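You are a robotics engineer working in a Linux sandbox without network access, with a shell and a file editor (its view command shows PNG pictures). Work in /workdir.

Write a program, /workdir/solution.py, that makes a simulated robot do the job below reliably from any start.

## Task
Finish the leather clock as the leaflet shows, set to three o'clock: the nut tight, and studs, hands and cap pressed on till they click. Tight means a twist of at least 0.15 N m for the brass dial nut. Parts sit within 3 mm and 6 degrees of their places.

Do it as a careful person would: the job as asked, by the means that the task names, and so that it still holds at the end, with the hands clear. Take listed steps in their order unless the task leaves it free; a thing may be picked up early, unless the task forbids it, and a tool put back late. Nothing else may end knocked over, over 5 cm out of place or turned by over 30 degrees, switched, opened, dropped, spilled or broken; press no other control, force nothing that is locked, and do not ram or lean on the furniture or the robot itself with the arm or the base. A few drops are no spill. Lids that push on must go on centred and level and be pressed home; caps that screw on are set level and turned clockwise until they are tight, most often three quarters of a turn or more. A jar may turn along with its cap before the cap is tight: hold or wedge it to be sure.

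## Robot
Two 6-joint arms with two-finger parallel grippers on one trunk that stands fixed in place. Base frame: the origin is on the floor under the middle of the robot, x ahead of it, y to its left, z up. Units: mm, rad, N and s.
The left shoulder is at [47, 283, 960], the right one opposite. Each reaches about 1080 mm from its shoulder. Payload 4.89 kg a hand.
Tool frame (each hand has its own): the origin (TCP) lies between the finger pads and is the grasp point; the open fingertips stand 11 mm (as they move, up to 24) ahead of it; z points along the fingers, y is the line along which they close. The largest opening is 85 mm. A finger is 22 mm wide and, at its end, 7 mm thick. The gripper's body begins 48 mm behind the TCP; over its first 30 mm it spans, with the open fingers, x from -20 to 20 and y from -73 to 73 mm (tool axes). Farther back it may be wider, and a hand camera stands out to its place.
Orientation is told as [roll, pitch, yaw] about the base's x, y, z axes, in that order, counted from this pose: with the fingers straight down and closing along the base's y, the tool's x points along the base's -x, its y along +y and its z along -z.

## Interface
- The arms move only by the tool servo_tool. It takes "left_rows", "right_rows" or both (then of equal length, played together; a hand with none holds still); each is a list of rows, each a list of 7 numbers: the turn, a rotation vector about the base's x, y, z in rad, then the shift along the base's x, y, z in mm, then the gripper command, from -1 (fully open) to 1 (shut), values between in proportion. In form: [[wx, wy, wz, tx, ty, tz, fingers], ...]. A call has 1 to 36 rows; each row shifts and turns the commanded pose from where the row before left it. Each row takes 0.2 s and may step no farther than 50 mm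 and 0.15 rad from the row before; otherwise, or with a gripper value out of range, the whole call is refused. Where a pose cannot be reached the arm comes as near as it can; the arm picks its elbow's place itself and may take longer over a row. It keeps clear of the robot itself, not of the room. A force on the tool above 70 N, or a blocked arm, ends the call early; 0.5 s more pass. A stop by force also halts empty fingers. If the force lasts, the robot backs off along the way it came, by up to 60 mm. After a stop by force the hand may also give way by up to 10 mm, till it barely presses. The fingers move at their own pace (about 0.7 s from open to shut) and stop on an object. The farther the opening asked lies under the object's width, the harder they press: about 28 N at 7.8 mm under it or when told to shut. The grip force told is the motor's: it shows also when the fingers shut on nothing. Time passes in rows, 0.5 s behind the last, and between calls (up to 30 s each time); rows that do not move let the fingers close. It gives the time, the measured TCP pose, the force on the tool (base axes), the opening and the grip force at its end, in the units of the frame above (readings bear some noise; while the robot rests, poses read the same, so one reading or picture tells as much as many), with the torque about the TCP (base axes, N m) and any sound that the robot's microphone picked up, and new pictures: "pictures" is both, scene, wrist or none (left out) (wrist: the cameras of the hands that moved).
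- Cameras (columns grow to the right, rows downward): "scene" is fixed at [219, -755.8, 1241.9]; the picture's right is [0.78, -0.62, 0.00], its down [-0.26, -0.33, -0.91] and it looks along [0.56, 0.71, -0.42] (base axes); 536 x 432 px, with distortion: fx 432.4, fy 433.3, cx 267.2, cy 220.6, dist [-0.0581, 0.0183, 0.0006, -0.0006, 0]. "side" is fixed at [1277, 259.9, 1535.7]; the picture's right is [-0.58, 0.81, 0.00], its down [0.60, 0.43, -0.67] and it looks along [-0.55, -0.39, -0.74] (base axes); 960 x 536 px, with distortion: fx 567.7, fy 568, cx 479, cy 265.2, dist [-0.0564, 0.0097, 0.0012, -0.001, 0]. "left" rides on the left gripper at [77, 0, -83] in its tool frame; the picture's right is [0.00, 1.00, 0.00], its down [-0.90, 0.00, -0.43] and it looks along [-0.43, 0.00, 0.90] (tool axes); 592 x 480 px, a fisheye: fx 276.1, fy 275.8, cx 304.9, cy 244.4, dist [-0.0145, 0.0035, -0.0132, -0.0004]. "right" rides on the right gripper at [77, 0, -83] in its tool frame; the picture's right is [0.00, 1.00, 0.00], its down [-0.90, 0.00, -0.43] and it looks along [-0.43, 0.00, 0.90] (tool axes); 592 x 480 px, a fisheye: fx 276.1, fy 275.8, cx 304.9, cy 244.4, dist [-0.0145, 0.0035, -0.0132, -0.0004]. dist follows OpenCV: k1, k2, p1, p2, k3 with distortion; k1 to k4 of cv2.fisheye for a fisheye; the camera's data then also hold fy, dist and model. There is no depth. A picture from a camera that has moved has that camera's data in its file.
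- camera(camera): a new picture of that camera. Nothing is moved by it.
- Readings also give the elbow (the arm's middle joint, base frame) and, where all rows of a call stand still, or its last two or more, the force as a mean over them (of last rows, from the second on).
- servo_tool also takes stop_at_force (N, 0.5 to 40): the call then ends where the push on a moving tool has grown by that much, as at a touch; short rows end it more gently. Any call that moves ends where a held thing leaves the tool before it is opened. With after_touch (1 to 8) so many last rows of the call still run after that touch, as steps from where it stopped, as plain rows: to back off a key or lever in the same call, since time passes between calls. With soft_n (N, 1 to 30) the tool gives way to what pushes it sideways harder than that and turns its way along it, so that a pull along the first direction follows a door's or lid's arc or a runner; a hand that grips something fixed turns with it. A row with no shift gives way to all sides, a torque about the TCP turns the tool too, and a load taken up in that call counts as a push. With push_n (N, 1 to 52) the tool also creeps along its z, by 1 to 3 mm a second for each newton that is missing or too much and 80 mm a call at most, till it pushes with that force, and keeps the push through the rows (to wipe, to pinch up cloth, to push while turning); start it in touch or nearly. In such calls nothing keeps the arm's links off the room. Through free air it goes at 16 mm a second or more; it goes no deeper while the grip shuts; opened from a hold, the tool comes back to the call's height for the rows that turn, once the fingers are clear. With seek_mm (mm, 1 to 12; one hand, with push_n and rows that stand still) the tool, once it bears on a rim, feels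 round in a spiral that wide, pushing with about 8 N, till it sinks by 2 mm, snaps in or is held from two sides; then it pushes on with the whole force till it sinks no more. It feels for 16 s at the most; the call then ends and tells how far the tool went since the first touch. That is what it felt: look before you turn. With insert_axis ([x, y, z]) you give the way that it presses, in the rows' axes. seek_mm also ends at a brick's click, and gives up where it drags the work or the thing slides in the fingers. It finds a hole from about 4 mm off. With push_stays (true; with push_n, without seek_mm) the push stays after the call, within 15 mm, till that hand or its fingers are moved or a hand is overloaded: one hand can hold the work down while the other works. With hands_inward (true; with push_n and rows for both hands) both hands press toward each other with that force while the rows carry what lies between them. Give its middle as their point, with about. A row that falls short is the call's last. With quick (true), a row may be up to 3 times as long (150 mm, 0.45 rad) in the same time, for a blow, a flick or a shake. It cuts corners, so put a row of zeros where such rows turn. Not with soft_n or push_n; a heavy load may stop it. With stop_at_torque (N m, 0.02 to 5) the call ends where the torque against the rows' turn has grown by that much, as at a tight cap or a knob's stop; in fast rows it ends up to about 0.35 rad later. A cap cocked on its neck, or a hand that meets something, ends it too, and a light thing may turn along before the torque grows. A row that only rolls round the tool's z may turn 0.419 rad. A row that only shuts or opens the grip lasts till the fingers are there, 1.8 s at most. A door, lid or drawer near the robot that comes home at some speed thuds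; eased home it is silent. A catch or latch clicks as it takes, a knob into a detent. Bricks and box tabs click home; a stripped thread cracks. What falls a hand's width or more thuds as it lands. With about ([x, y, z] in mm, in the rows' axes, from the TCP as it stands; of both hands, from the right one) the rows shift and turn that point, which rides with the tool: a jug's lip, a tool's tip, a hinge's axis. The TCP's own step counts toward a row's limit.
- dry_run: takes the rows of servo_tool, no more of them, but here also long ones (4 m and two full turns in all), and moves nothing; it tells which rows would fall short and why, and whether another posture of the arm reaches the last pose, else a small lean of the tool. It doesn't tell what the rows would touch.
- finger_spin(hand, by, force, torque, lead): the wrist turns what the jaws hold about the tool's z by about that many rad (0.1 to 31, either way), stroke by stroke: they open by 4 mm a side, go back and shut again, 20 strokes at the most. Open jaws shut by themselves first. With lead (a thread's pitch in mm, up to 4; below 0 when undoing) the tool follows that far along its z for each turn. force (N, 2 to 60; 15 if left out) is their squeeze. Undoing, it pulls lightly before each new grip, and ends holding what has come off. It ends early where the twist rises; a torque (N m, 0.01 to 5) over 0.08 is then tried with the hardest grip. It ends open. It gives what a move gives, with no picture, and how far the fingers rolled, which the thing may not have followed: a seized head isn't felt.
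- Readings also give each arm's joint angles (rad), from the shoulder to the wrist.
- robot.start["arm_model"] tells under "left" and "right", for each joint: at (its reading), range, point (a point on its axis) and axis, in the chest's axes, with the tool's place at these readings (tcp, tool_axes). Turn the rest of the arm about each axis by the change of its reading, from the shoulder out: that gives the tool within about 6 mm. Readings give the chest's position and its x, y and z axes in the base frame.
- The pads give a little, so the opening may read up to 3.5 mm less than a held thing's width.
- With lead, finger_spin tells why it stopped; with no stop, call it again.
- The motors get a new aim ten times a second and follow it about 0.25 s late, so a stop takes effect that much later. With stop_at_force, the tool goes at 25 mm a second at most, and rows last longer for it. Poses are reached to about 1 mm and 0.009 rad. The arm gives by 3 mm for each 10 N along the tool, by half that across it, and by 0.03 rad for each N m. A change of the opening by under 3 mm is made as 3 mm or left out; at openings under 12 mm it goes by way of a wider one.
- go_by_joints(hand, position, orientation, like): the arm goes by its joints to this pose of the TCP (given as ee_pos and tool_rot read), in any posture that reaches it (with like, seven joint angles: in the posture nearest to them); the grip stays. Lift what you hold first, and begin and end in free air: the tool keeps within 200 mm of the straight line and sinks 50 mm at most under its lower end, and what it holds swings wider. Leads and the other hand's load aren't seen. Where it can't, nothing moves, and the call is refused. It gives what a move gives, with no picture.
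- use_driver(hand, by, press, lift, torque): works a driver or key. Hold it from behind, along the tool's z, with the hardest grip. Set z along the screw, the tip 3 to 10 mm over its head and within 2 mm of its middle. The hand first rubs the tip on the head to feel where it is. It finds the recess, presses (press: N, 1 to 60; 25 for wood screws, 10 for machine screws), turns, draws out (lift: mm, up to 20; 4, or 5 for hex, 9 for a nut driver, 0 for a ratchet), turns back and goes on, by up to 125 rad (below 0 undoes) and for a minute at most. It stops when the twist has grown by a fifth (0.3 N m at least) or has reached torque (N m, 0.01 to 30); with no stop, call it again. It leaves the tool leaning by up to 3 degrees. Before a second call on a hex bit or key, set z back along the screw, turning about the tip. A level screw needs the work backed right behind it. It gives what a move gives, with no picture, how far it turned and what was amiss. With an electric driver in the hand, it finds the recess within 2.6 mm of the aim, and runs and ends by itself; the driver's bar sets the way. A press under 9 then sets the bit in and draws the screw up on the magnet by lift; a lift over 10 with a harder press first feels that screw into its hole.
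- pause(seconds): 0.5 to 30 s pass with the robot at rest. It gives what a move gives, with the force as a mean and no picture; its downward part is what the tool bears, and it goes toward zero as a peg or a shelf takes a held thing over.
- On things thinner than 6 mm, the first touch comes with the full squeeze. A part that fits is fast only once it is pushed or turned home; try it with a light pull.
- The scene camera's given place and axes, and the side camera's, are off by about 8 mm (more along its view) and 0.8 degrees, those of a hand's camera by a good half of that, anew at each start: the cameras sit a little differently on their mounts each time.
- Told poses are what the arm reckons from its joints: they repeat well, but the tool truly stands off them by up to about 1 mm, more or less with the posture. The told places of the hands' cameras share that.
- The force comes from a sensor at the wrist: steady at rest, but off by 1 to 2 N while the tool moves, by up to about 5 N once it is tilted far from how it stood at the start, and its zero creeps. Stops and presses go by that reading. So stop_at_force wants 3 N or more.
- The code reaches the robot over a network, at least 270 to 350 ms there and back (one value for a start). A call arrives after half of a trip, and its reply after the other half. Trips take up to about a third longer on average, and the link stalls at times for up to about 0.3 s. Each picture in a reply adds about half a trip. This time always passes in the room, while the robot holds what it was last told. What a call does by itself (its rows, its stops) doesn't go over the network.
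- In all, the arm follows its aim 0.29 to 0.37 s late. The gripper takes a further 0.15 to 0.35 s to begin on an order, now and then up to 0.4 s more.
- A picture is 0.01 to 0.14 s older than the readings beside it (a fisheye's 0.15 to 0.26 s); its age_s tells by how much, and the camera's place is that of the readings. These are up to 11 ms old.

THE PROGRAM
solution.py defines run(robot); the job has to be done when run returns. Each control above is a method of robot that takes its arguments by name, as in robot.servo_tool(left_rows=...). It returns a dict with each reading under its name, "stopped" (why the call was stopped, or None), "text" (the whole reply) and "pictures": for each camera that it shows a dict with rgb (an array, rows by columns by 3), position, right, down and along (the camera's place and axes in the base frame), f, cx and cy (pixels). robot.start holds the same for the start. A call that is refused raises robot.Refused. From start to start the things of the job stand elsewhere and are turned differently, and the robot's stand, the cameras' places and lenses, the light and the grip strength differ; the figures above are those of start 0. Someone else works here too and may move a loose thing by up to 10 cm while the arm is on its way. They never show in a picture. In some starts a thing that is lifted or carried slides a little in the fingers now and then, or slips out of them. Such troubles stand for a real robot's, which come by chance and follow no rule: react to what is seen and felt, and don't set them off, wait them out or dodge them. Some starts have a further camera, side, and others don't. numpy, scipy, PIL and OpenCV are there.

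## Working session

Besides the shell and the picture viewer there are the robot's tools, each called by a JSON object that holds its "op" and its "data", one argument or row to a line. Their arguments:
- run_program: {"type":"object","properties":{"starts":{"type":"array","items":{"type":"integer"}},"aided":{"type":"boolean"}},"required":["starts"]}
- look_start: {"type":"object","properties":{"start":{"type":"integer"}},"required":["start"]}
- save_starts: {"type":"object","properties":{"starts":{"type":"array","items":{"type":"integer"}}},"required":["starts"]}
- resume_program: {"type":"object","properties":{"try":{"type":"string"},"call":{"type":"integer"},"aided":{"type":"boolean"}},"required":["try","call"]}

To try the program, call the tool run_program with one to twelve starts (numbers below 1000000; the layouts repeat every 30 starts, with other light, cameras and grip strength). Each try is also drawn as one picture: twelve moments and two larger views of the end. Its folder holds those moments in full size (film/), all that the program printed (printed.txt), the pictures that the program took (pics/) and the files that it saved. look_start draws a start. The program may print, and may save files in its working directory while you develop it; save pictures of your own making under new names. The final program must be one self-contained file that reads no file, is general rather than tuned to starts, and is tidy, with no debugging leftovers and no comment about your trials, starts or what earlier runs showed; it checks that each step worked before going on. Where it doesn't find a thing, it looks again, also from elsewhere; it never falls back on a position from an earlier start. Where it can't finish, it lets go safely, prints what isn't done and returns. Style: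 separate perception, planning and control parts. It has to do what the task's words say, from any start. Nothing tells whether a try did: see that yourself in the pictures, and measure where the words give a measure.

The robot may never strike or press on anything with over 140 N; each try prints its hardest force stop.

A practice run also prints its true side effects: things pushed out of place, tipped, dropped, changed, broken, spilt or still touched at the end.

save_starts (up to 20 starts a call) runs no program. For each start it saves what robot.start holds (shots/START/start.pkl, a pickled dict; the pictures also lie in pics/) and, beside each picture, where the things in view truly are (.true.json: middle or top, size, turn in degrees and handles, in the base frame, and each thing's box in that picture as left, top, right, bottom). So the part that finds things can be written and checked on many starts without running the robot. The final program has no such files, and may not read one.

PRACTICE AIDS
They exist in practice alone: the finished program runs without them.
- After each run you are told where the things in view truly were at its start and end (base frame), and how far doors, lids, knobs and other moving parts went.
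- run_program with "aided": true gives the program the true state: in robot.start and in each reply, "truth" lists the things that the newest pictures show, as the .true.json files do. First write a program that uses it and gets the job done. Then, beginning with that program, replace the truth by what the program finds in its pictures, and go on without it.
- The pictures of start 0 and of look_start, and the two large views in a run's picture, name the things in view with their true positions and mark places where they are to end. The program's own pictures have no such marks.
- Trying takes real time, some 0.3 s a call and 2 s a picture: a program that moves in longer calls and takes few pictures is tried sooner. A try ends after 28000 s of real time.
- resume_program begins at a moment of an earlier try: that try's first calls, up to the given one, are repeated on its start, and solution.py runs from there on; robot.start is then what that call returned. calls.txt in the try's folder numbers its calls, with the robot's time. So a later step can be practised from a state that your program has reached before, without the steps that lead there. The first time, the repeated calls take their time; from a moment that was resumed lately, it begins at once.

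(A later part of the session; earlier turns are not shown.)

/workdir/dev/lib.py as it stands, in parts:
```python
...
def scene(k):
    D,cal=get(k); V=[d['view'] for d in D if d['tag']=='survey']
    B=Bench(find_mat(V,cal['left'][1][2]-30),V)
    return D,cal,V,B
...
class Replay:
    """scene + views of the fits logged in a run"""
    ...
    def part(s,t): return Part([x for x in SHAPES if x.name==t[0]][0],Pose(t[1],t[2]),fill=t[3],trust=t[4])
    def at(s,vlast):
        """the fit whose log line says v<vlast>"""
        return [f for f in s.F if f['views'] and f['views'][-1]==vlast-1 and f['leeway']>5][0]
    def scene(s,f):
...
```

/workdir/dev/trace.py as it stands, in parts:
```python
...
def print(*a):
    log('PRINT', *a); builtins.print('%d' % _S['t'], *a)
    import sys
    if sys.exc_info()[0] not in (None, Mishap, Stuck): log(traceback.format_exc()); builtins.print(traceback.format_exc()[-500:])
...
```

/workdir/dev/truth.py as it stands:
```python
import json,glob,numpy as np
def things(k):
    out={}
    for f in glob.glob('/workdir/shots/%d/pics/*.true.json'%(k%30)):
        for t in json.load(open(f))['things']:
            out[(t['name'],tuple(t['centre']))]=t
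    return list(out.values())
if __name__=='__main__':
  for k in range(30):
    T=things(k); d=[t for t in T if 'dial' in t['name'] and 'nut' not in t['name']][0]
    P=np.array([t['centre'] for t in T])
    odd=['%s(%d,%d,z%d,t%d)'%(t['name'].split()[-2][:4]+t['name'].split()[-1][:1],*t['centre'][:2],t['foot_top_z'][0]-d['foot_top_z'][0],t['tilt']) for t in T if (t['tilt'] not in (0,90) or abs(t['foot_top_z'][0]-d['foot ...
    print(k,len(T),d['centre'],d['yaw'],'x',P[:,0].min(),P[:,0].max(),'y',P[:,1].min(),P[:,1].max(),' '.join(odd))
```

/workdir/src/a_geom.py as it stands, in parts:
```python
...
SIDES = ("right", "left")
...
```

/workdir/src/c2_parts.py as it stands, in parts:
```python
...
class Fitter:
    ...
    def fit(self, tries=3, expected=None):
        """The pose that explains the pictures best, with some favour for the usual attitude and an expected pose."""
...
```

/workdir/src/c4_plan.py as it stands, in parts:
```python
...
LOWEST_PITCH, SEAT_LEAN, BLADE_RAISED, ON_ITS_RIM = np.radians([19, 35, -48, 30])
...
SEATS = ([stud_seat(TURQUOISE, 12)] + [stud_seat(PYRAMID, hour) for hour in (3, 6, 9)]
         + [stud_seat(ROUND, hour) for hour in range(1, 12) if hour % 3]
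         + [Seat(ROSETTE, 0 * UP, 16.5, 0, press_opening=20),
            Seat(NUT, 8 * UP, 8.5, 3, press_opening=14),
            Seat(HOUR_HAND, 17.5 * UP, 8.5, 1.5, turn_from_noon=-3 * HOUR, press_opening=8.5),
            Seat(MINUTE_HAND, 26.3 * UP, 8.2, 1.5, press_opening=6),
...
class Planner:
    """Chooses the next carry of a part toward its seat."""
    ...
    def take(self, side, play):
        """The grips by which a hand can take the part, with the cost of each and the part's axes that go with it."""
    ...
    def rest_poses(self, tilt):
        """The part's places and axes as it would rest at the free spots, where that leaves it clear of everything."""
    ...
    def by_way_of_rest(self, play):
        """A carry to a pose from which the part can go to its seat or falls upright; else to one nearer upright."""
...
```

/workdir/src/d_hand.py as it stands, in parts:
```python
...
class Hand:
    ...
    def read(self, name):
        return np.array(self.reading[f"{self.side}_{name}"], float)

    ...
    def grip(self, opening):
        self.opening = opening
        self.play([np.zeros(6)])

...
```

{"op": "run_program", "data": {
  "starts": [83,84,85,86,89,87,88,65],
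  "aided": true
}}

```text
start 83: the program ran to its end; ended at 2573 s after 954 calls; force stops 0; side effects: none; picture: runs/028_start83/film.png
truly, at the start (base frame, mm): leather clock dial middle [853.0, -22.0, 778.0], turned 5.0 degrees; leather rosette middle [788.0, 246.0, 748.0], turned -3.0 degrees; turquoise stud middle [976.0, 303.0, 755.0], turned 22.0 degrees; round silver stud middle [954.0, 161.0, 752.0], turned -92.0 degrees; round silver stud middle [668.0, -60.0, 752.0], turned -66.0 degrees; black pyramid stud middle [686.0, -316.0, 754.0], turned 132.0 degrees; round silver stud middle [683.0, 274.0, 752.0], turned -114.0 degrees; round silver stud middle [767.0, -242.0, 752.0], turned 98.0 degrees; black pyramid stud middle [739.0, 313.0, 754.0], turned -46.0 degrees; round silver stud middle [942.0, -305.0, 752.0], turned 35.0 degrees; round silver stud middle [698.0, 174.0, 752.0], turned -98.0 degrees; black pyramid stud middle [789.0, -285.0, 753.0], turned 179.0 degrees; round silver stud middle [921.0, 293.0, 752.0], turned -109.0 degrees; round silver stud middle [862.0, -393.0, 752.0], turned -120.0 degrees; brass dial nut middle [670.0, 225.0, 748.0], turned 14.0 degrees; short hour hand middle [659.0, -218.0, 748.0], turned 88.0 degrees
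truly, at the end (base frame, mm): leather clock dial middle [853.0, -21.0, 778.0], turned 5.0 degrees; leather rosette middle [853.0, -31.0, 777.0], turned 95.0 degrees; turquoise stud middle [846.0, 54.0, 776.0], turned 19.0 degrees; round silver stud middle [924.0, 18.0, 775.0], turned 148.0 degrees; round silver stud middle [890.0, 46.0, 775.0], turned 164.0 degrees; black pyramid stud middle [768.0, -39.0, 776.0], turned -174.0 degrees; round silver stud middle [804.0, 39.0, 775.0], turned -36.0 degrees; round silver stud middle [817.0, -110.0, 775.0], turned 148.0 degrees; black pyramid stud middle [939.0, -24.0, 776.0], turned -84.0 degrees; round silver stud middle [903.0, -102.0, 775.0], turned -129.0 degrees; round silver stud middle [932.0, -68.0, 775.0], turned -150.0 degrees; black pyramid stud middle [861.0, -118.0, 776.0], turned -173.0 degrees; round silver stud middle [776.0, 4.0, 775.0], turned 176.0 degrees; round silver stud middle [783.0, -81.0, 775.0], turned 115.0 degrees; brass dial nut middle [854.0, -32.0, 785.0], turned -30.0 degrees; short hour hand middle [876.0, -30.0, 795.0], turned 5.0 degrees
1383 round stud at 10 o'clock: the round stud is no longer where it was; trying again
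2429 cap: it would not go in; trying again
2566 The clock is finished and set to three o'clock.

start 84: the program ran to its end; ended at 4234 s after 1414 calls; force stops 0; side effects: none; picture: runs/028_start84/film.png
truly, at the start (base frame, mm): leather clock dial middle [830.0, -53.0, 778.0], turned -91.0 degrees; leather rosette middle [679.0, 167.0, 748.0], turned -60.0 degrees; turquoise stud middle [913.0, 93.0, 755.0], turned 64.0 degrees; round silver stud middle [983.0, 214.0, 752.0], turned -16.0 degrees; round silver stud middle [667.0, -69.0, 752.0], turned 140.0 degrees; black pyramid stud middle [951.0, -365.0, 754.0], turned 156.0 degrees; round silver stud middle [986.0, 248.0, 752.0], turned 171.0 degrees; round silver stud middle [842.0, -202.0, 752.0], turned -21.0 degrees; black pyramid stud middle [679.0, 52.0, 754.0], turned -58.0 degrees; round silver stud middle [657.0, -260.0, 752.0], turned -154.0 degrees; round silver stud middle [815.0, 313.0, 752.0], turned -84.0 degrees; black pyramid stud middle [893.0, -187.0, 753.0], turned 10.0 degrees; round silver stud middle [768.0, 212.0, 752.0], turned -38.0 degrees; round silver stud middle [926.0, -409.0, 752.0], turned -19.0 degrees; brass dial nut middle [816.0, 201.0, 748.0], turned -98.0 degrees; short hour hand middle [841.0, -399.0, 748.0], turned 14.0 degrees
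truly, at the end (base frame, mm): leather clock dial middle [831.0, -52.0, 778.0], turned -91.0 degrees; leather rosette middle [819.0, -52.0, 777.0], turned -61.0 degrees; turquoise stud middle [906.0, -54.0, 776.0], turned 89.0 degrees; round silver stud middle [779.0, 24.0, 775.0], turned 169.0 degrees; round silver stud middle [746.0, -7.0, 775.0], turned 107.0 degrees; black pyramid stud middle [734.0, -50.0, 776.0], turned 179.0 degrees; round silver stud middle [895.0, -11.0, 775.0], turned -155.0 degrees; round silver stud middle [861.0, -128.0, 775.0], turned 170.0 degrees; black pyramid stud middle [822.0, 34.0, 776.0], turned 87.0 degrees; round silver stud middle [744.0, -93.0, 775.0], turned 124.0 degrees; round silver stud middle [865.0, 21.0, 775.0], turned -172.0 degrees; black pyramid stud middle [818.0, -138.0, 776.0], turned -90.0 degrees; round silver stud middle [893.0, -97.0, 775.0], turned 160.0 degrees; round silver stud middle [775.0, -125.0, 775.0], turned -125.0 degrees; brass dial nut middle [820.0, -52.0, 785.0], turned -134.0 degrees; short hour hand middle [819.0, -74.0, 795.0], turned -91.0 degrees
466 pyramid stud at 6 o'clock: the pyramid stud is no longer where it was; trying again
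1027 round stud at 4 o'clock: the fingers did not close on it as they should; trying again
4228 The clock is finished and set to three o'clock.

start 85: the program ran to its end; ended at 1399 s after 649 calls; force stops 0; side effects: none; picture: runs/028_start85/film.png
truly, at the start (base frame, mm): leather clock dial middle [808.0, -7.0, 778.0], turned -91.0 degrees; leather rosette middle [640.0, 247.0, 748.0], turned 74.0 degrees; turquoise stud middle [730.0, 155.0, 755.0], turned 88.0 degrees; round silver stud middle [657.0, -12.0, 752.0], turned 13.0 degrees; round silver stud middle [774.0, -243.0, 752.0], turned 35.0 degrees; black pyramid stud middle [945.0, -292.0, 754.0], turned 53.0 degrees; round silver stud middle [798.0, 244.0, 752.0], turned -12.0 degrees; round silver stud middle [750.0, -208.0, 752.0], turned -74.0 degrees; black pyramid stud middle [662.0, 318.0, 754.0], turned -17.0 degrees; round silver stud middle [621.0, -34.0, 743.0], turned -82.0 degrees; round silver stud middle [657.0, 65.0, 752.0], turned -21.0 degrees; black pyramid stud middle [588.0, -230.0, 744.0], turned -2.0 degrees; round silver stud middle [806.0, 198.0, 752.0], turned -86.0 degrees; round silver stud middle [654.0, -101.0, 752.0], turned -37.0 degrees; brass dial nut middle [640.0, 174.0, 748.0], turned -76.0 degrees; short hour hand middle [900.0, -355.0, 748.0], turned -159.0 degrees
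truly, at the end (base frame, mm): leather clock dial middle [808.0, -7.0, 778.0], turned -91.0 degrees; leather rosette middle [640.0, 247.0, 748.0], turned 74.0 degrees; turquoise stud middle [883.0, -9.0, 776.0], turned 34.0 degrees; round silver stud middle [660.0, -11.0, 752.0], turned 2.0 degrees; round silver stud middle [777.0, -240.0, 752.0], turned 53.0 degrees; black pyramid stud middle [795.0, -93.0, 776.0], turned 180.0 degrees; round silver stud middle [801.0, 243.0, 752.0], turned -23.0 degrees; round silver stud middle [752.0, -211.0, 752.0], turned -56.0 degrees; black pyramid stud middle [711.0, -5.0, 776.0], turned -1.0 degrees; round silver stud middle [621.0, -34.0, 743.0], turned -82.0 degrees; round silver stud middle [660.0, 65.0, 752.0], turned -8.0 degrees; black pyramid stud middle [588.0, -230.0, 744.0], turned -2.0 degrees; round silver stud middle [807.0, 197.0, 752.0], turned -63.0 degrees; round silver stud middle [655.0, -105.0, 752.0], turned -80.0 degrees; brass dial nut middle [640.0, 174.0, 748.0], turned -76.0 degrees; short hour hand middle [900.0, -355.0, 748.0], turned -159.0 degrees
1392 Giving up: the pyramid stud at 9 o'clock could not be put on. Not done: pyramid stud at 9 o'clock, round stud at 1 o'clock, round stud at 2 o'clock, round stud at 4 o'clock, round stud at 5 o'clock, round stud at 7 o'clock, round stud at 8 o'clock, round stud at 10 o'clock, round stud at 11 o'clock, rosette, nut, hour hand, minute hand, cap.

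start 86: the program ran to its end; ended at 2682 s after 894 calls; force stops 0; side effects: none; picture: runs/028_start86/film.png
truly, at the start (base frame, mm): leather clock dial middle [798.0, 21.0, 778.0], turned -91.0 degrees; leather rosette middle [701.0, 366.0, 748.0], turned 101.0 degrees; turquoise stud middle [765.0, 322.0, 755.0], turned -174.0 degrees; round silver stud middle [784.0, 243.0, 752.0], turned -1.0 degrees; round silver stud middle [717.0, -140.0, 752.0], turned -21.0 degrees; black pyramid stud middle [789.0, -151.0, 752.0], turned 108.0 degrees; round silver stud middle [790.0, 166.0, 752.0], turned 43.0 degrees; round silver stud middle [978.0, -63.0, 743.0], turned 21.0 degrees; black pyramid stud middle [643.0, 42.0, 754.0], turned 158.0 degrees; round silver stud middle [871.0, -302.0, 752.0], turned -119.0 degrees; round silver stud middle [698.0, 178.0, 752.0], turned -39.0 degrees; black pyramid stud middle [592.0, -83.0, 744.0], turned -154.0 degrees; round silver stud middle [712.0, 216.0, 752.0], turned 62.0 degrees; round silver stud middle [948.0, 30.0, 752.0], turned -44.0 degrees; brass dial nut middle [645.0, 184.0, 748.0], turned 149.0 degrees; short hour hand middle [929.0, -275.0, 749.0], turned -28.0 degrees
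truly, at the end (base frame, mm): leather clock dial middle [806.0, 10.0, 778.0], turned -92.0 degrees; leather rosette middle [795.0, 11.0, 777.0], turned 88.0 degrees; turquoise stud middle [881.0, 7.0, 776.0], turned -174.0 degrees; round silver stud middle [755.0, 86.0, 775.0], turned -97.0 degrees; round silver stud middle [750.0, -63.0, 775.0], turned 152.0 degrees; black pyramid stud middle [792.0, -76.0, 776.0], turned 178.0 degrees; round silver stud middle [868.0, -35.0, 775.0], turned -132.0 degrees; round silver stud middle [841.0, 83.0, 775.0], turned -86.0 degrees; black pyramid stud middle [709.0, 13.0, 776.0], turned 88.0 degrees; round silver stud middle [871.0, 51.0, 775.0], turned -136.0 degrees; round silver stud middle [719.0, -30.0, 775.0], turned 136.0 degrees; black pyramid stud middle [798.0, 96.0, 776.0], turned 179.0 degrees; round silver stud middle [722.0, 56.0, 775.0], turned -109.0 degrees; round silver stud middle [836.0, -66.0, 775.0], turned -168.0 degrees; brass dial nut middle [795.0, 10.0, 785.0], turned 124.0 degrees; short hour hand middle [794.0, -12.0, 795.0], turned -92.0 degrees
2676 The clock is finished and set to three o'clock.

start 89: the program ran to its end; ended at 4188 s after 1501 calls; force stops 0; side effects: none; picture: runs/028_start89/film.png
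truly, at the start (base frame, mm): leather clock dial middle [756.0, -153.0, 778.0], turned -177.0 degrees; leather rosette middle [760.0, 88.0, 748.0], turned -63.0 degrees; turquoise stud middle [791.0, 216.0, 753.0], turned -91.0 degrees; round silver stud middle [603.0, 93.0, 743.0], turned 145.0 degrees; round silver stud middle [906.0, -154.0, 752.0], turned -102.0 degrees; black pyramid stud middle [947.0, -258.0, 754.0], turned 159.0 degrees; round silver stud middle [783.0, 274.0, 752.0], turned 22.0 degrees; round silver stud middle [752.0, -425.0, 752.0], turned -175.0 degrees; black pyramid stud middle [839.0, 252.0, 754.0], turned -159.0 degrees; round silver stud middle [972.0, -346.0, 752.0], turned 117.0 degrees; round silver stud middle [738.0, 150.0, 752.0], turned -170.0 degrees; black pyramid stud middle [885.0, -428.0, 754.0], turned -145.0 degrees; round silver stud middle [928.0, 258.0, 752.0], turned 164.0 degrees; round silver stud middle [685.0, -323.0, 752.0], turned -91.0 degrees; brass dial nut middle [882.0, 24.0, 748.0], turned -173.0 degrees; short hour hand middle [681.0, -464.0, 748.0], turned -139.0 degrees
truly, at the end (base frame, mm): leather clock dial middle [756.0, -153.0, 778.0], turned -177.0 degrees; leather rosette middle [756.0, -142.0, 777.0], turned -87.0 degrees; turquoise stud middle [761.0, -228.0, 776.0], turned -7.0 degrees; round silver stud middle [794.0, -65.0, 775.0], turned -58.0 degrees; round silver stud middle [717.0, -219.0, 775.0], turned 152.0 degrees; black pyramid stud middle [670.0, -147.0, 776.0], turned -176.0 degrees; round silver stud middle [803.0, -214.0, 775.0], turned 111.0 degrees; round silver stud middle [679.0, -103.0, 775.0], turned 97.0 degrees; black pyramid stud middle [842.0, -137.0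, 776.0], turned -175.0 degrees; round silver stud middle [828.0, -95.0, 775.0], turned 147.0 degrees; round silver stud middle [709.0, -70.0, 775.0], turned -120.0 degrees; black pyramid stud middle [751.0, -56.0, 776.0], turned -86.0 degrees; round silver stud middle [832.0, -181.0, 775.0], turned 127.0 degrees; round silver stud middle [684.0, -189.0, 775.0], turned 82.0 degrees; brass dial nut middle [756.0, -142.0, 785.0], turned 158.0 degrees; short hour hand middle [733.0, -143.0, 795.0], turned -177.0 degrees
2086 hour hand: the hour hand has slipped out; trying again
2230 minute hand: the minute hand has slipped out; trying again
3741 minute hand: the minute hand has slipped out; trying again
4184 Giving up: the minute hand could not be put on. Not done: minute hand, cap.

start 87: the program ran to its end; ended at 2442 s after 848 calls; force stops 0; side effects: none; picture: runs/028_start87/film.png
truly, at the start (base frame, mm): leather clock dial middle [801.0, -43.0, 778.0], turned -90.0 degrees; leather rosette middle [628.0, 14.0, 748.0], turned -88.0 degrees; turquoise stud middle [990.0, 76.0, 746.0], turned -152.0 degrees; round silver stud middle [753.0, 202.0, 752.0], turned -27.0 degrees; round silver stud middle [924.0, -187.0, 752.0], turned -77.0 degrees; black pyramid stud middle [707.0, -270.0, 754.0], turned 34.0 degrees; round silver stud middle [789.0, 141.0, 754.0], turned 135.0 degrees; round silver stud middle [776.0, -320.0, 752.0], turned 50.0 degrees; black pyramid stud middle [941.0, 118.0, 754.0], turned 149.0 degrees; round silver stud middle [719.0, -371.0, 752.0], turned -53.0 degrees; round silver stud middle [712.0, 226.0, 752.0], turned 76.0 degrees; black pyramid stud middle [627.0, -255.0, 754.0], turned -97.0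 degrees; round silver stud middle [682.0, 318.0, 752.0], turned -54.0 degrees; round silver stud middle [683.0, -382.0, 752.0], turned 85.0 degrees; brass dial nut middle [621.0, 167.0, 746.0], turned 61.0 degrees; short hour hand middle [928.0, -379.0, 748.0], turned -24.0 degrees
truly, at the end (base frame, mm): leather clock dial middle [801.0, -42.0, 778.0], turned -90.0 degrees; leather rosette middle [790.0, -42.0, 777.0], turned -120.0 degrees; turquoise stud middle [876.0, -42.0, 776.0], turned -98.0 degrees; round silver stud middle [716.0, 1.0, 775.0], turned -126.0 degrees; round silver stud middle [833.0, -117.0, 775.0], turned 158.0 degrees; black pyramid stud middle [704.0, -42.0, 776.0], turned 91.0 degrees; round silver stud middle [865.0, -85.0, 775.0], turned 45.0 degrees; round silver stud middle [747.0, -117.0, 775.0], turned -82.0 degrees; black pyramid stud middle [790.0, -128.0, 776.0], turned 179.0 degrees; round silver stud middle [716.0, -85.0, 775.0], turned 129.0 degrees; round silver stud middle [747.0, 32.0, 775.0], turned 83.0 degrees; black pyramid stud middle [790.0, 44.0, 776.0], turned -90.0 degrees; round silver stud middle [833.0, 32.0, 775.0], turned 173.0 degrees; round silver stud middle [865.0, 1.0, 775.0], turned 51.0 degrees; brass dial nut middle [790.0, -42.0, 785.0], turned 90.0 degrees; short hour hand middle [790.0, -65.0, 795.0], turned -91.0 degrees
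2097 hour hand: the fingers did not close on it as they should; trying again
2436 The clock is finished and set to three o'clock.

start 88: the program ran to its end; ended at 2486 s after 907 calls; force stops 0; side effects: none; picture: runs/028_start88/film.png
truly, at the start (base frame, mm): leather clock dial middle [830.0, -58.0, 778.0], turned 9.0 degrees; leather rosette middle [649.0, 36.0, 748.0], turned -18.0 degrees; turquoise stud middle [843.0, 366.0, 746.0], turned -11.0 degrees; round silver stud middle [795.0, 293.0, 752.0], turned -95.0 degrees; round silver stud middle [634.0, -122.0, 752.0], turned 66.0 degrees; black pyramid stud middle [600.0, -277.0, 744.0], turned 10.0 degrees; round silver stud middle [750.0, 355.0, 743.0], turned -25.0 degrees; round silver stud middle [787.0, -356.0, 752.0], turned -70.0 degrees; black pyramid stud middle [924.0, 165.0, 754.0], turned 105.0 degrees; round silver stud middle [773.0, -279.0, 752.0], turned -24.0 degrees; black pyramid stud middle [690.0, -246.0, 754.0], turned -114.0 degrees; round silver stud middle [640.0, 150.0, 752.0], turned 179.0 degrees; round silver stud middle [793.0, -252.0, 754.0], turned -163.0 degrees; brass dial nut middle [624.0, 232.0, 748.0], turned 17.0 degrees; short hour hand middle [687.0, -300.0, 748.0], turned -139.0 degrees; long minute hand middle [627.0, -205.0, 748.0], turned 147.0 degrees
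truly, at the end (base frame, mm): leather clock dial middle [830.0, -58.0, 778.0], turned 9.0 degrees; leather rosette middle [831.0, -69.0, 777.0], turned -20.0 degrees; turquoise stud middle [818.0, 16.0, 776.0], turned 143.0 degrees; round silver stud middle [752.0, -39.0, 775.0], turned -130.0 degrees; round silver stud middle [862.0, 11.0, 775.0], turned -179.0 degrees; black pyramid stud middle [747.0, -83.0, 776.0], turned 9.0 degrees; round silver stud middle [778.0, -3.0, 775.0], turned 48.0 degrees; round silver stud middle [766.0, -124.0, 775.0], turned 121.0 degrees; black pyramid stud middle [917.0, -55.0, 776.0], turned 99.0 degrees; round silver stud middle [887.0, -136.0, 775.0], turned 120.0 degrees; round silver stud middle [899.0, -15.0, 775.0], turned -150.0 degrees; black pyramid stud middle [846.0, -154.0, 776.0], turned -82.0 degrees; round silver stud middle [802.0, -149.0, 775.0], turned -74.0 degrees; round silver stud middle [913.0, -99.0, 775.0], turned -141.0 degrees; brass dial nut middle [832.0, -69.0, 785.0], turned 1.0 degrees; short hour hand middle [854.0, -65.0, 795.0], turned 9.0 degrees
1307 round stud at 7 o'clock: the round stud is no longer where it was; trying again
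2481 The clock is finished and set to three o'clock.

start 65: the program ran to its end; ended at 2515 s after 856 calls; force stops 0; side effects: none; picture: runs/028_start65/film.png
truly, at the start (base frame, mm): leather clock dial middle [792.0, -28.0, 778.0], turned -90.0 degrees; leather rosette middle [614.0, 49.0, 748.0], turned 9.0 degrees; turquoise stud middle [779.0, 270.0, 755.0], turned 58.0 degrees; round silver stud middle [666.0, 228.0, 752.0], turned 159.0 degrees; round silver stud middle [656.0, -187.0, 752.0], turned 170.0 degrees; black pyramid stud middle [637.0, -71.0, 754.0], turned 157.0 degrees; round silver stud middle [976.0, 235.0, 743.0], turned -74.0 degrees; round silver stud middle [938.0, -206.0, 752.0], turned -136.0 degrees; black pyramid stud middle [989.0, 176.0, 743.0], turned 174.0 degrees; round silver stud middle [779.0, -325.0, 752.0], turned 144.0 degrees; round silver stud middle [914.0, 189.0, 752.0], turned 104.0 degrees; black pyramid stud middle [909.0, -382.0, 754.0], turned -15.0 degrees; round silver stud middle [910.0, 230.0, 752.0], turned -119.0 degrees; round silver stud middle [646.0, -361.0, 752.0], turned 126.0 degrees; brass dial nut middle [619.0, 214.0, 748.0], turned 67.0 degrees; short hour hand middle [846.0, -384.0, 748.0], turned -35.0 degrees
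truly, at the end (base frame, mm): leather clock dial middle [792.0, -28.0, 778.0], turned -90.0 degrees; leather rosette middle [781.0, -28.0, 777.0], turned -60.0 degrees; turquoise stud middle [867.0, -28.0, 776.0], turned 160.0 degrees; round silver stud middle [738.0, 47.0, 775.0], turned -170.0 degrees; round silver stud middle [738.0, -102.0, 775.0], turned -99.0 degrees; black pyramid stud middle [781.0, -114.0, 776.0], turned -179.0 degrees; round silver stud middle [824.0, -102.0, 775.0], turned 126.0 degrees; round silver stud middle [855.0, 15.0, 775.0], turned 3.0 degrees; black pyramid stud middle [781.0, 58.0, 776.0], turned -179.0 degrees; round silver stud middle [707.0, -71.0, 775.0], turned 146.0 degrees; round silver stud middle [856.0, -71.0, 775.0], turned -52.0 degrees; black pyramid stud middle [695.0, -28.0, 776.0], turned 1.0 degrees; round silver stud middle [706.0, 15.0, 775.0], turned -128.0 degrees; round silver stud middle [824.0, 47.0, 775.0], turned 174.0 degrees; brass dial nut middle [781.0, -28.0, 785.0], turned 23.0 degrees; short hour hand middle [781.0, -50.0, 795.0], turned -89.0 degrees
761 round stud at 2 o'clock: the fingers did not close on it as they should; trying again
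2509 The clock is finished and set to three o'clock.
```

```bash
cd /workdir; echo == 85; grep -v "follow\|heard\|pushed\|hole\|last look\|in at\|held" runs/028_start85/log.txt | cut -c1-170 | head -70
```

```text
== 85
  156 c77   find_dial [797.1  -5.8 773.3] 358.75 v37
  156 c77   found 17 v37
  156 c77 KNOWN 17 dial [797.1  -5.8 773.3] 358.75 mat [631.4  -2.5 743.3] -1.25 edge 586.42 real 335
  156 c77 SEAT turquoise stud at 12 o'clock real 335 MB 372 357
  199 c83   fit turquoise stud [731.1 156.1 758.2] tilt 0 b-11 fill 0.63 merit 224 moved 1.8 truth d[-1.1 -1.1  0.8] tilt 0 v40
  199 c83   move right cost 0.73 risk 0.28 el 75 lean 14 w 22 30.00 seat 
  256 c104 SEAT pyramid stud at 3 o'clock real 433 MB 372 358
  268 c110   fit pyramid stud [ 946.1 -290.9  758. ] tilt 0 b52 fill 0.15 merit 13 moved 0.4 truth d[-14.1 -30.1  -1.8] tilt 46 v46
  282 c118   found 1 v50
  282 c118       pyramid stud [ 931.9 -322.1  754.5] tilt 45 b-112 fill 0.90 merit 345 truth d[-1.  -1.7  0.4] tilt 46
  295 c124   fit pyramid stud [ 932.  -322.   754.5] tilt 45 b-113 fill 0.85 merit 335 moved 0.2 truth d[-1.2 -1.8  0.4] tilt 46 v53
  295 c124   move right cost 5.40 risk 2.75 el 85 lean 50 w 18 26.00 rest [ 726.8 -330.6  750.4] tilt 45 
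  348 c142   fit pyramid stud [ 729.5 -335.   754.5] tilt 45 b-59 fill 1.01 merit 393 moved 0.5 truth d[-1.  -1.6  0.4] tilt 46 v57
  348 c142   move right cost 1.00 risk 1.00 el 44 lean 0 w 18 26.00 seat 
  402 c164 SEAT pyramid stud at 6 o'clock real 596 MB 372 358
  417 c170   fit pyramid stud [ 589.9 -228.2  741. ] tilt 155 b0 fill 0.54 merit 125 moved 7.0 truth d[-0.2 -1.8 -0.8] tilt 151 v63
  430 c178   found 0 v67
  445 c185   fit pyramid stud [661.8 318.5 758. ] tilt 0 b72 fill 0.97 merit 407 moved 0.4 truth d[ 0.2 -0.5  0.2] tilt 0 v70
  445 c185   move left cost 0.05 risk 0.05 el 89 lean 0 w 18 26.00 seat 
  509 c208 SEAT pyramid stud at 9 o'clock real 706 MB 372 358
  511 c210   find_dial [796.2  -6.8 773.3] 358.80 v74
  598 c260   found 0 v98
  608 c262   find_dial [796.5  -7.  773.3] -1.16 v99
  697 c312   found 1 v123
  697 c312       pyramid stud [979.3 506.4 744. ] tilt 89 b-90 fill 0.71 merit 28 truth d[-268.3 -515.6   32. ] tilt 0
  718 c318   fit pyramid stud [973.6 513.6 744.9] tilt 110 b-98 fill 0.36 merit 0 moved 9.1 truth d[-263.2 -522.4   29.7] tilt 0 v126
  732 c326   found 0 v130
  738 c328   find_dial [796.4  -7.  773.3] 358.81 v131
  825 c378   found 1 v155
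  825 c378       pyramid stud [ 588.5 -228.5  740.9] tilt 163 b3 fill 0.74 merit 125 truth d[ 0.7 -1.4 -0.9] tilt 151
  852 c384   fit pyramid stud [ 588.7 -229.7  741.1] tilt 153 b-2 fill 0.53 merit 101 moved 1.2 truth d[ 1.2 -0.4 -0.9] tilt 151 v158
  868 c392   found 0 v162
  872 c394   find_dial [796.2  -6.8 773.3] 358.78 v163
  960 c444   found 1 v187
  960 c444       pyramid stud [979.4 506.5 744. ] tilt 90 b-94 fill 0.70 merit 108 truth d[-268.7 -515.7   32. ] tilt 0
  983 c450   fit pyramid stud [977.4 513.6 745.9] tilt 109 b-94 fill 0.40 merit 0 moved 7.6 truth d[-266.7 -522.5   28.7] tilt 0 v190
  996 c458   found 0 v194
 1003 c460   find_dial [796.5  -7.  773.3] 358.80 v195
 1091 c510   found 1 v219
 1091 c510       pyramid stud [939.7 506.9 744. ] tilt 90 b-93 fill 0.48 merit 96 truth d[-228.9 -516.1   32. ] tilt 0
 1116 c516   fit pyramid stud [949.6 514.1 744.2] tilt 115 b-116 fill 0.37 merit 0 moved 12.2 truth d[-240.3 -522.4   30. ] tilt 0 v222
 1129 c524   found 0 v226
 1137 c526   find_dial [796.5  -6.6 773.3] 358.81 v227
 1228 c576   found 1 v251
 1228 c576       pyramid stud [979.4 506.5 744. ] tilt 89 b-88 fill 0.68 merit 171 truth d[-268.3 -515.6   32. ] tilt 0
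 1254 c582   fit pyramid stud [980.4 517.  745.1] tilt 111 b-29 fill 0.40 merit 0 moved 10.6 truth d[-266.  -523.9   29.4] tilt 0 v254
 1267 c590   found 0 v258
 1273 c592   find_dial [796.6  -6.8 773.3] 358.85 v259
 1361 c642   found 1 v283
 1361 c642       pyramid stud [ 589.1 -229.1  747.6] tilt 11 b-28 fill 0.69 merit 154 truth d[-0.4 -1.3  0.5] tilt 151
 1392 c648   fit pyramid stud [ 588.6 -229.4  741.4] tilt 157 b1 fill 0.42 merit 65 moved 6.2 truth d[ 1.  -0.6 -1.2] tilt 151 v286
 1392 c648 PRINT Giving up: the pyramid stud at 9 o'clock could not be put on. Not done: pyramid stud at 9 o'clock, round stud at 1 o'clock, round stud at 2 o'clock, roun
 1399 c649 END real 1689
```

```bash
cd /workdir && echo == 89; sed -n '/SEAT hour hand/,$p' runs/028_start89/log.txt | grep -v "last look" | cut -c1-150 | head -90
```

```text
== 89
 2050 c675 SEAT hour hand real 2376 MB 373 365
 2067 c682   fit hour hand [ 699.2 -449.6  747.4] tilt 0 b-139 fill 0.91 merit 486 moved 0.6 truth d[-1.3  0.3  0.8] tilt 0 v174
 2067 c682   move right cost 0.63 risk 0.63 el 89 lean 0 w 17.00 25.00 seat 
 2082 c688   held [-0.1  0.  27.2] vs plan [-0.1  0.   0.7] w 18.00
 2087 c689 PRINT hour hand: the hour hand has slipped out; trying again
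 2090 c691   find_dial [ 756.9 -142.5  773.3] 273.13 v176
 2103 c697   pushed 6 height None
 2103 c697   sits_in False
 2117 c705   found 1 v181
 2117 c705       hour hand [ 709.7 -391.3  747.5] tilt 0 b-155 fill 1.07 merit 574 truth d[-1.3  0.7  0.5] tilt 0
 2132 c711   fit hour hand [ 709.7 -391.1  747.5] tilt 0 b-155 fill 1.07 merit 576 moved 0.2 truth d[-1.3  0.5  0.5] tilt 0 v184
 2132 c711   move right cost 0.73 risk 0.73 el 89 lean 0 w 17.00 25.00 seat 
 2146 c717   held [-0.2  0.  26.5] vs plan [-0.2  0.   0.1] w 17.20
 2170 c723   in at [-0.1 -0.1  0.8] tool [ 0.1 -0.1  0. ] gap 1.50 pecks 0 w 17.20 v186
 2180 c729   turn error 0.50 v188
 2194 c735    heard snap
 2194 c735     follow 22 err [ 0.2  0.6 21. ] tool [ -0.4   0.6 -21. ] dF [0.1 0.1 2.7] STOP
 2196 c736   pushed 22 height -0.37
 2196 c736 SEAT minute hand real 2488 MB 410 365
 2208 c742   fit minute hand [ 790.2 -476.3  740.3] tilt 16 b92 fill 1.03 merit 575 moved 0.9  v192
 2208 c742   move right cost 3.30 risk 1.14 el 68 lean 4 w 15.00 23.00 rest [ 747.9 -413.5  743.9] tilt 0 
 2218 c743     follow  err [1.4 1.9 0.1] tool [1.8 1.5 0.6] dF [ 0.   0.1 -0.7] 
 2228 c748   held [-6.4  0.  26.3] vs plan [-0.   0.  -0.2] w 14.40
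 2230 c749 PRINT minute hand: the minute hand has slipped out; trying again
 2234 c751   find_dial [ 756.6 -142.4  773.3] 273.26 v194
 2248 c759   found 1 v198
 2248 c759       minute hand [ 767.5 -462.   747.5] tilt 0 b103 fill 0.62 merit 313 
 2267 c765   fit minute hand [ 769.5 -465.8  740.8] tilt 179 b104 fill 1.07 merit 606 moved 7.9  v201
 2267 c765   move right cost 1.64 risk 0.99 el 84 lean 175 w 16.00 24.00 rest [ 759.9 -337.9  753.4] tilt 179 
 2286 c772   held [ 6.4 -0.2 18.2] vs plan [-0.5  0.   0.7] w 15.20
 2312 c782   fit minute hand [ 760.2 -338.1  747.4] tilt 175 b-136 fill 1.05 merit 598 moved 0.3  v205
 2312 c782   move right cost 1.67 risk 0.61 el 84 lean 170 w 16.00 24.00 rest [ 889.7 -197.7  753.8] tilt 175 
 2331 c789   held [-3.2 -0.1 18.3] vs plan [0.7 0.  0. ] w 14.40
 2362 c799   fit minute hand [ 891.2 -197.7  748.4] tilt 174 b-15 fill 0.94 merit 538 moved 1.9  v209
 2362 c799   move right cost 1.90 risk 0.84 el 87 lean 171 w 16.00 24.00 rest [ 746.5 -383.1  753.9] tilt 174 
 2382 c805   held [ 4.2 -0.2 18.9] vs plan [ 0.   0.  -0.6] w 14.80
 2414 c816   fit minute hand [ 747.2 -383.4  748.3] tilt 174 b103 fill 1.13 merit 645 moved 0.7  v213
 2414 c816   move right cost 0.62 risk 0.29 el 89 lean 174 w 16.00 24.00 rest [ 743.9 -308.9  754. ] tilt 174 
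 2422 c817     follow  err [-1.3  1.2  0.3] tool [-1.4  1.2 -0.3] dF [-0.7  0.   0.3] 
 2432 c822   held [ 0.4  0.1 19.9] vs plan [-0.2  0.   0.5] w 14.80
 2457 c832   fit minute hand [ 744.4 -307.7  748.1] tilt 174 b-75 fill 1.11 merit 631 moved 1.1  v217
 2457 c832   move right cost 1.08 risk 0.73 el 84 lean 178 w 16.00 24.00 rest [ 746.6 -383.1  753.9] tilt 174 
 2476 c839   held [-0.9  0.1 20.5] vs plan [-0.4  0.   0.2] w 14.40
 2501 c849   fit minute hand [ 747.6 -382.2  748.3] tilt 174 b101 fill 1.08 merit 615 moved 1.6  v221
 2501 c849   move right cost 0.88 risk 0.55 el 86 lean 171 w 16.00 24.00 rest [ 743.8 -308.9  754.1] tilt 174 
 2520 c856   held [-6.6 -0.  18.9] vs plan [0.3 0.  0. ] w 14.40
 2545 c866   fit minute hand [ 743.8 -309.2  748. ] tilt 174 b-77 fill 1.22 merit 695 moved 0.7  v225
 2545 c866   move right cost 1.04 risk 0.70 el 80 lean 165 w 16.00 24.00 rest [ 746.6 -383.1  753.9] tilt 174 
 2558 c867     follow  err [1.7 1.3 0. ] tool [-0.7 -2.1 -0.1] dF [-0.3  1.  -0.5] 
 2567 c872   held [ 1.3 -0.  20.9] vs plan [0.  0.  0.4] w 14.80
 2593 c882   fit minute hand [ 746.4 -382.9  748. ] tilt 174 b102 fill 1.08 merit 616 moved 0.7  v229
 2593 c882   move right cost 1.05 risk 0.71 el 85 lean 179 w 16.00 24.00 rest [ 743.4 -308.8  753.9] tilt 174 
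 2611 c888   held [-6.2 -0.  19.2] vs plan [0.5 0.  1. ] w 15.20
 2639 c899   fit minute hand [ 743.2 -309.4  748. ] tilt 174 b-136 fill 1.09 merit 621 moved 1.0  v233
 2639 c899   move right cost 0.88 risk 0.55 el 84 lean 169 w 16.00 24.00 rest [ 746.6 -383.1  753.9] tilt 174 
 2657 c905   held [ 4.4  0.1 18.1] vs plan [ 0.4  0.  -0.3] w 14.40
 2668 c907     follow 12 err [ 2.4 -1.5  0.5] tool [ 2.1 -1.8 -0.7] dF [-0.3  0.1 -0.4] 
 2685 c916   fit minute hand [ 746.5 -383.3  748. ] tilt 174 b108 fill 1.14 merit 648 moved 0.3  v237
 2685 c916   move right cost 0.87 risk 0.59 el 86 lean 171 w 16.00 24.00 rest [ 743.9 -323.5  753.9] tilt 174 
 2704 c923   held [ 3.5  0.  17.9] vs plan [ 0.3  0.  -0.4] w 14.40
 2726 c933   fit minute hand [ 743.7 -323.7  748.1] tilt 174 b168 fill 1.21 merit 688 moved 0.7  v241
 2726 c933   move right cost 0.83 risk 0.56 el 87 lean 176 w 16.00 24.00 rest [ 746.3 -383.5  753.9] tilt 174 
 2745 c940   held [ 6.   0.  18.9] vs plan [-0.3  0.  -0.1] w 14.80
 2767 c950   fit minute hand [ 746.5 -383.8  747.9] tilt 174 b168 fill 1.21 merit 687 moved 0.4  v245
 2767 c950   move right cost 1.30 risk 1.01 el 84 lean 169 w 16.00 24.00 rest [ 744.5 -323.9  753.9] tilt 174 
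 2785 c956   held [ 1.4 -0.3 19.9] vs plan [-0.4  0.  -0.1] w 14.40
 2810 c966   fit minute hand [ 744.4 -324.1  747.7] tilt 174 b-64 fill 1.07 merit 606 moved 0.6  v249
 2810 c966   move right cost 1.02 risk 0.74 el 84 lean 176 w 16.00 24.00 rest [ 747.  -383.7  753.9] tilt 174 
 2829 c972   held [ 3.8 -0.2 20.9] vs plan [-1.   0.   0.8] w 14.80
 2851 c982   fit minute hand [ 747.3 -383.4  748.1] tilt 174 b-63 fill 1.07 merit 609 moved 0.6  v253
 2851 c982   move right cost 1.15 risk 0.87 el 84 lean 174 w 16.00 24.00 rest [ 744.  -323.3  753.9] tilt 174 
 2868 c988   held [ 2.8  0.4 19.8] vs plan [-0.   0.   0.2] w 14.40
 2895 c998   fit minute hand [ 744.2 -323.2  748.1] tilt 173 b114 fill 1.01 merit 574 moved 0.4  v257
 2895 c998   move right cost 1.44 risk 1.17 el 88 lean 175 w 16.00 24.00 rest [ 746.4 -383.2  754. ] tilt 173 
 2916 c1005   held [-5.6 -0.1 19.1] vs plan [0.2 0.  0.4] w 14.80
 2941 c1015   fit minute hand [ 746.8 -383.1  748.2] tilt 173 b114 fill 1.11 merit 630 moved 0.4  v261
 2941 c1015   move right cost 1.04 risk 0.69 el 86 lean 173 w 16.00 24.00 rest [ 743.6 -309.   754. ] tilt 173 
 2958 c1022   held [-4.3 -0.3 20.2] vs plan [0.5 0.  0.5] w 14.40
 2982 c1032   fit minute hand [ 743.2 -309.1  748.4] tilt 174 b-123 fill 1.05 merit 597 moved 0.8  v265
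 2982 c1032   move right cost 0.95 risk 0.60 el 78 lean 173 w 16.00 24.00 rest [ 746.5 -383.2  753.9] tilt 174 
 3000 c1038   held [-8.2  0.  17.7] vs plan [-0.3  0.  -0.3] w 14.80
 3028 c1049   fit minute hand [ 746.6 -384.5  747.9] tilt 174 b116 fill 1.09 merit 625 moved 1.0  v269
 3028 c1049   move right cost 0.72 risk 0.37 el 86 lean 172 w 16.00 24.00 rest [ 743.6 -308.9  753.9] tilt 174 
 3046 c1056   held [ 2.9  0.2 19.4] vs plan [ 0.   0.  -0.3] w 15.20
 3072 c1066   fit minute hand [ 742.9 -308.2  748. ] tilt 174 b-123 fill 1.13 merit 641 moved 0.9  v273
 3072 c1066   move right cost 1.36 risk 1.02 el 88 lean 173 w 16.00 24.00 rest [ 746.5 -383.2  753.9] tilt 174 
 3092 c1073   held [ 1.6 -0.1 18.1] vs plan [ 0.1  0.  -0. ] w 14.80
 3121 c1084   fit minute hand [ 746.9 -383.3  747.8] tilt 174 b119 fill 1.09 merit 619 moved 0.3  v277
 3121 c1084   move right cost 1.41 risk 1.14 el 80 lean 176 w 16.00 24.00 rest [ 743.9 -323.6  753.9] tilt 174 
 3141 c1091   held [ 5.4 -0.1 19.7] vs plan [0.5 0.  0.3] w 14.80
```

```bash
cd /workdir && grep "SEAT" runs/028_start84/log.txt | awk '{printf "%s %s %s %s| ", $1,$4,$5,$7}'; echo; sed -n '/SEAT hour hand/,$p' runs/028_start84/log.txt | grep "fit\|move\|PRINT" | cut -c1-130 | awk 'NR<12 || NR%12==0' | head -30; echo == 83;  sed -n '/SEAT cap/,$p' runs/028_start83/log.txt | grep -v "last look\|miss\|follow" | cut -c1-130 | head -30; sed -n '/3600 /,$p' runs/028_start89/log.txt | head -1; awk '$1>3690' runs/028_start89/log.txt | grep -v "last look" | cut -c1-130 | head -30
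```

```text
162 turquoise stud 12| 279 pyramid stud 3| 447 pyramid stud 6| 547 pyramid stud 9| 701 round stud 1| 835 round stud 2| 983 round stud 4| 1151 round stud 5| 1271 round stud 7| 1494 round stud 8| 1670 round stud 10| 1787 round stud 11| 3622 rosette real MB| 3716 nut real MB| 3970 hour hand 4187| 4060 minute hand 4253| 4143 cap real MB| 
 3986 c1319   fit hour hand [ 819.2 -405.   747.5] tilt 0 b14 fill 1.09 merit 592 moved 0.2 truth d[0.  0.5 0.5] tilt 0 v332
 3986 c1319   move right cost 0.61 risk 0.61 el 89 lean 0 w 17.00 25.00 seat 
 4072 c1351   fit minute hand [ 750.5 -266.4  747.5] tilt 0 b-97 fill 1.08 merit 619 moved 0.3  v340
 4072 c1351   move right cost 1.01 risk 1.01 el 89 lean 0 w 15.00 23.00 seat 
 4156 c1383   fit cap [ 694.7 -303.1  749.5] tilt 0 b-12 fill 1.00 merit 201 moved 0.8  v348
 4156 c1383   move right cost 1.20 risk 0.61 el 90 lean 0 w 13.00 21.00 seat 
 4228 c1413 PRINT The clock is finished and set to three o'clock.
== 83
 2249 c785 SEAT cap real 2564 MB 422 377
 2261 c791   fit cap [ 944.6 -218.   749.5] tilt 0 b-8 fill 0.85 merit 167 moved 0.1  v207
 2261 c791   move right cost 1.76 risk 1.11 el 84 lean 4 w 13.00 21.00 seat 
 2279 c798   held [ 0.  0. 26.] vs plan [-0.3  0.  -0.5] w 12.80
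 2429 c894 PRINT cap: it would not go in; trying again
 2447 c900   find_dial [852.3 -31.3 773.3] 94.95 v210
 2461 c906   pushed 6 height None
 2461 c906   sits_in False
 2478 c914   found 1 v215
 2478 c914       cap [946.2 -54.7 780.1] tilt 90 b-178 fill 0.20 merit 8 
 2493 c920   fit cap [ 776.5 -148.7  749.5] tilt 0 b-10 fill 0.88 merit 176 moved 0.4  v218
 2493 c920   move right cost 1.75 risk 1.10 el 84 lean 4 w 13.00 21.00 seat 
 2512 c926   held [ 1.2  0.  27.1] vs plan [0.8 0.  0.6] w 12.80
 2537 c937   in at [-0.2 -0.3  1.6] tool [ 0.3 -0.1 -0. ] gap 1.00 pecks 21 w 12.80 v220
 2552 c944    heard snap
 2554 c945   pushed 22 height -0.15
 2561 c949   turn error 0.00 v223
 2567 c953   turn error 0.50 v225
 2567 c953 PRINT The clock is finished and set to three o'clock.
 2573 c954 END real 2830
 3695 c1305   held [ 8.   0.2 18.9] vs plan [-0.4  0.   0.6] w 15.20
 3721 c1315   fit minute hand [ 742.8 -309.1  748.3] tilt 174 b-134 fill 1.11 merit 629 moved 1.1  v333
 3721 c1315   move right cost 0.62 risk 0.28 el 85 lean 179 w 16.00 24.00 rest [ 746.5 -383.2  753.9] tilt 174 
 3730 c1316     follow  err [-0.5  1.6  0.7] tool [ 0.9 -1.5 -0.6] dF [ 0.1 -0.4 -0.4] 
 3739 c1321   held [-3.4  0.  20.6] vs plan [0.7 0.  0.4] w 14.40
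 3741 c1322 PRINT minute hand: the minute hand has slipped out; trying again
 3744 c1324   find_dial [ 756.7 -142.   773.3] 273.30 v335
 3756 c1332   found 1 v339
 3756 c1332       minute hand [ 741.1 -309.4  747.5] tilt 0 b-127 fill 1.04 merit 590 
 3771 c1338   fit minute hand [ 741.7 -309.2  748.3] tilt 173 b-127 fill 1.19 merit 674 moved 1.0  v342
 3771 c1338   move right cost 1.21 risk 0.87 el 83 lean 166 w 16.00 24.00 rest [ 746.4 -383.2  754. ] tilt 173 
 3790 c1344   held [-0.4  0.3 19.3] vs plan [-0.3  0.   0.6] w 14.40
 3800 c1346     follow 12 err [-1.8  0.9 -0.2] tool [-1.5  1.2  0.4] dF [ 0.1 -0.2 -0.5] 
 3820 c1355   fit minute hand [ 746.7 -383.1  747.8] tilt 173 b114 fill 1.09 merit 622 moved 0.4  v346
 3820 c1355   move right cost 2.60 risk 1.27 el 85 lean 170 w 16.00 24.00 rest [ 672.2 -386.4  754.2] tilt 173 
 3837 c1362   held [-2.5  0.2 19.2] vs plan [ 0.5  0.  -0.5] w 14.80
 3862 c1371     follow  err [-1.5  1.1  0.2] tool [-0.3 -1.8  0.6] dF [-0.5 -1.   0.1] 
 3862 c1372   fit minute hand [ 671.6 -386.4  747.9] tilt 173 b-6 fill 1.09 merit 618 moved 0.4  v350
 3862 c1372   move right cost 0.85 risk 0.50 el 88 lean 175 w 16.00 24.00 rest [ 747.  -398.2  754. ] tilt 173 
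 3881 c1379   held [-4.2  0.1 17.8] vs plan [-0.2  0.   0.2] w 14.40
 3904 c1389   fit minute hand [ 746.5 -399.6  748. ] tilt 174 b115 fill 1.08 merit 616 moved 1.3  v354
 3904 c1389   move right cost 1.37 risk 1.02 el 84 lean 178 w 16.00 24.00 rest [ 744.2 -323.9  753.9] tilt 174 
 3922 c1396   held [ 6.3  0.1 18.3] vs plan [-0.6  0.  -0.1] w 14.80
 3946 c1406   fit minute hand [ 744.  -324.2  748.1] tilt 174 b-124 fill 1.05 merit 599 moved 0.7  v358
 3946 c1406   move right cost 1.42 risk 1.14 el 83 lean 177 w 16.00 24.00 rest [ 746.6 -383.9  753.9] tilt 174 
 3967 c1413   held [-2.6 -0.2 20.4] vs plan [-0.4  0.  -0.2] w 14.80
 3990 c1423   fit minute hand [ 747.1 -383.3  748. ] tilt 174 b-122 fill 1.10 merit 627 moved 0.5  v362
 3990 c1423   move right cost 1.12 risk 0.84 el 88 lean 173 w 16.00 24.00 rest [ 743.9 -323.6  753.9] tilt 174 
 4006 c1429   held [-0.3 -0.1 20.3] vs plan [-0.1  0.  -0.1] w 14.40
 4027 c1439   fit minute hand [ 744.1 -324.1  748.3] tilt 174 b175 fill 1.20 merit 682 moved 0.7  v366
```

```bash
cd /workdir && cat > /tmp/t.py <<'EOF'
exec(open('/workdir/dev/lib.py').read())
R=Replay('028_start89')
seat=SEATS[-2]
for v in (201,205,209,213,217,221):
    f=R.at(v); sc,part,views=R.scene(f); fit=R.part(f['fit']); part.pose=fit.pose
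    P=Planner(sc,part,seat,0.6)
    print(v,part.middle,np.degrees(part.tilt),'spots',len(P.spots),[len(P.take(s,4.)[1]) for s in SIDES],[np.sort(P.take(s,4.)[1])[:1] for s in SIDES])
    for s in SIDES:
        g,c,a=P.take(s,4.)
        if len(c): print('   leans',np.unique(np.round(np.degrees(g.leans))))
    m=P.by_way_of_rest(4.); print('  rest',m.cost,m.risk,m.side,m.rest and np.degrees(np.arccos(m.rest.R[2,2])), m.grip and np.degrees(np.arccos(-m.grip.R[2,2])))
    pl,ax=P.rest_poses(BLADE_RAISED); print('  raised poses',len(pl))
EOF
python /tmp/t.py
```

```text
201 [ 769.49 -465.76  740.8 ] 179.3339868809236 spots 9 [249, 0] [array([0.77]), array([], dtype=float64)]
   leans [120. 130. 140. 150. 160. 170. 180.]
  rest inf 4.987253549617907 right 48.0 119.99999999999999
  raised poses 75
205 [ 760.18 -338.07  747.36] 175.44654830964265 spots 9 [142, 0] [array([1.33]), array([], dtype=float64)]
   leans [130. 140. 150. 160. 170. 180.]
  rest inf 4.63802861279142 right 48.0 130.0
  raised poses 82
209 [ 891.21 -197.74  748.4 ] 174.23886106650335 spots 9 [143, 0] [array([1.21]), array([], dtype=float64)]
   leans [150. 160. 170. 180.]
  rest inf 3.9012805534032573 right 48.0 169.99999999999997
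  raised poses 82
213 [ 747.24 -383.41  748.33] 174.10946860668741 spots 9 [342, 4] [array([0.79]), array([2.73])]
   leans [110. 120. 130. 140. 150. 160. 170. 180.]
   leans [140.]
  rest inf 3.220276502467754 right 48.0 130.0
  raised poses 84
217 [ 744.36 -307.68  748.08] 174.35202669765656 spots 9 [281, 23] [array([0.94]), array([1.75])]
   leans [120. 130. 140. 150. 160. 170. 180.]
   leans [130. 140. 150.]
  rest inf 5.172653472241658 right 48.0 119.99999999999999
  raised poses 85
221 [ 747.56 -382.18  748.29] 174.09657740181376 spots 9 [340, 4] [array([0.72]), array([3.])]
   leans [110. 120. 130. 140. 150. 160. 170. 180.]
   leans [140.]
  rest inf 2.9172457484749974 right 48.0 130.0
  raised poses 84
```

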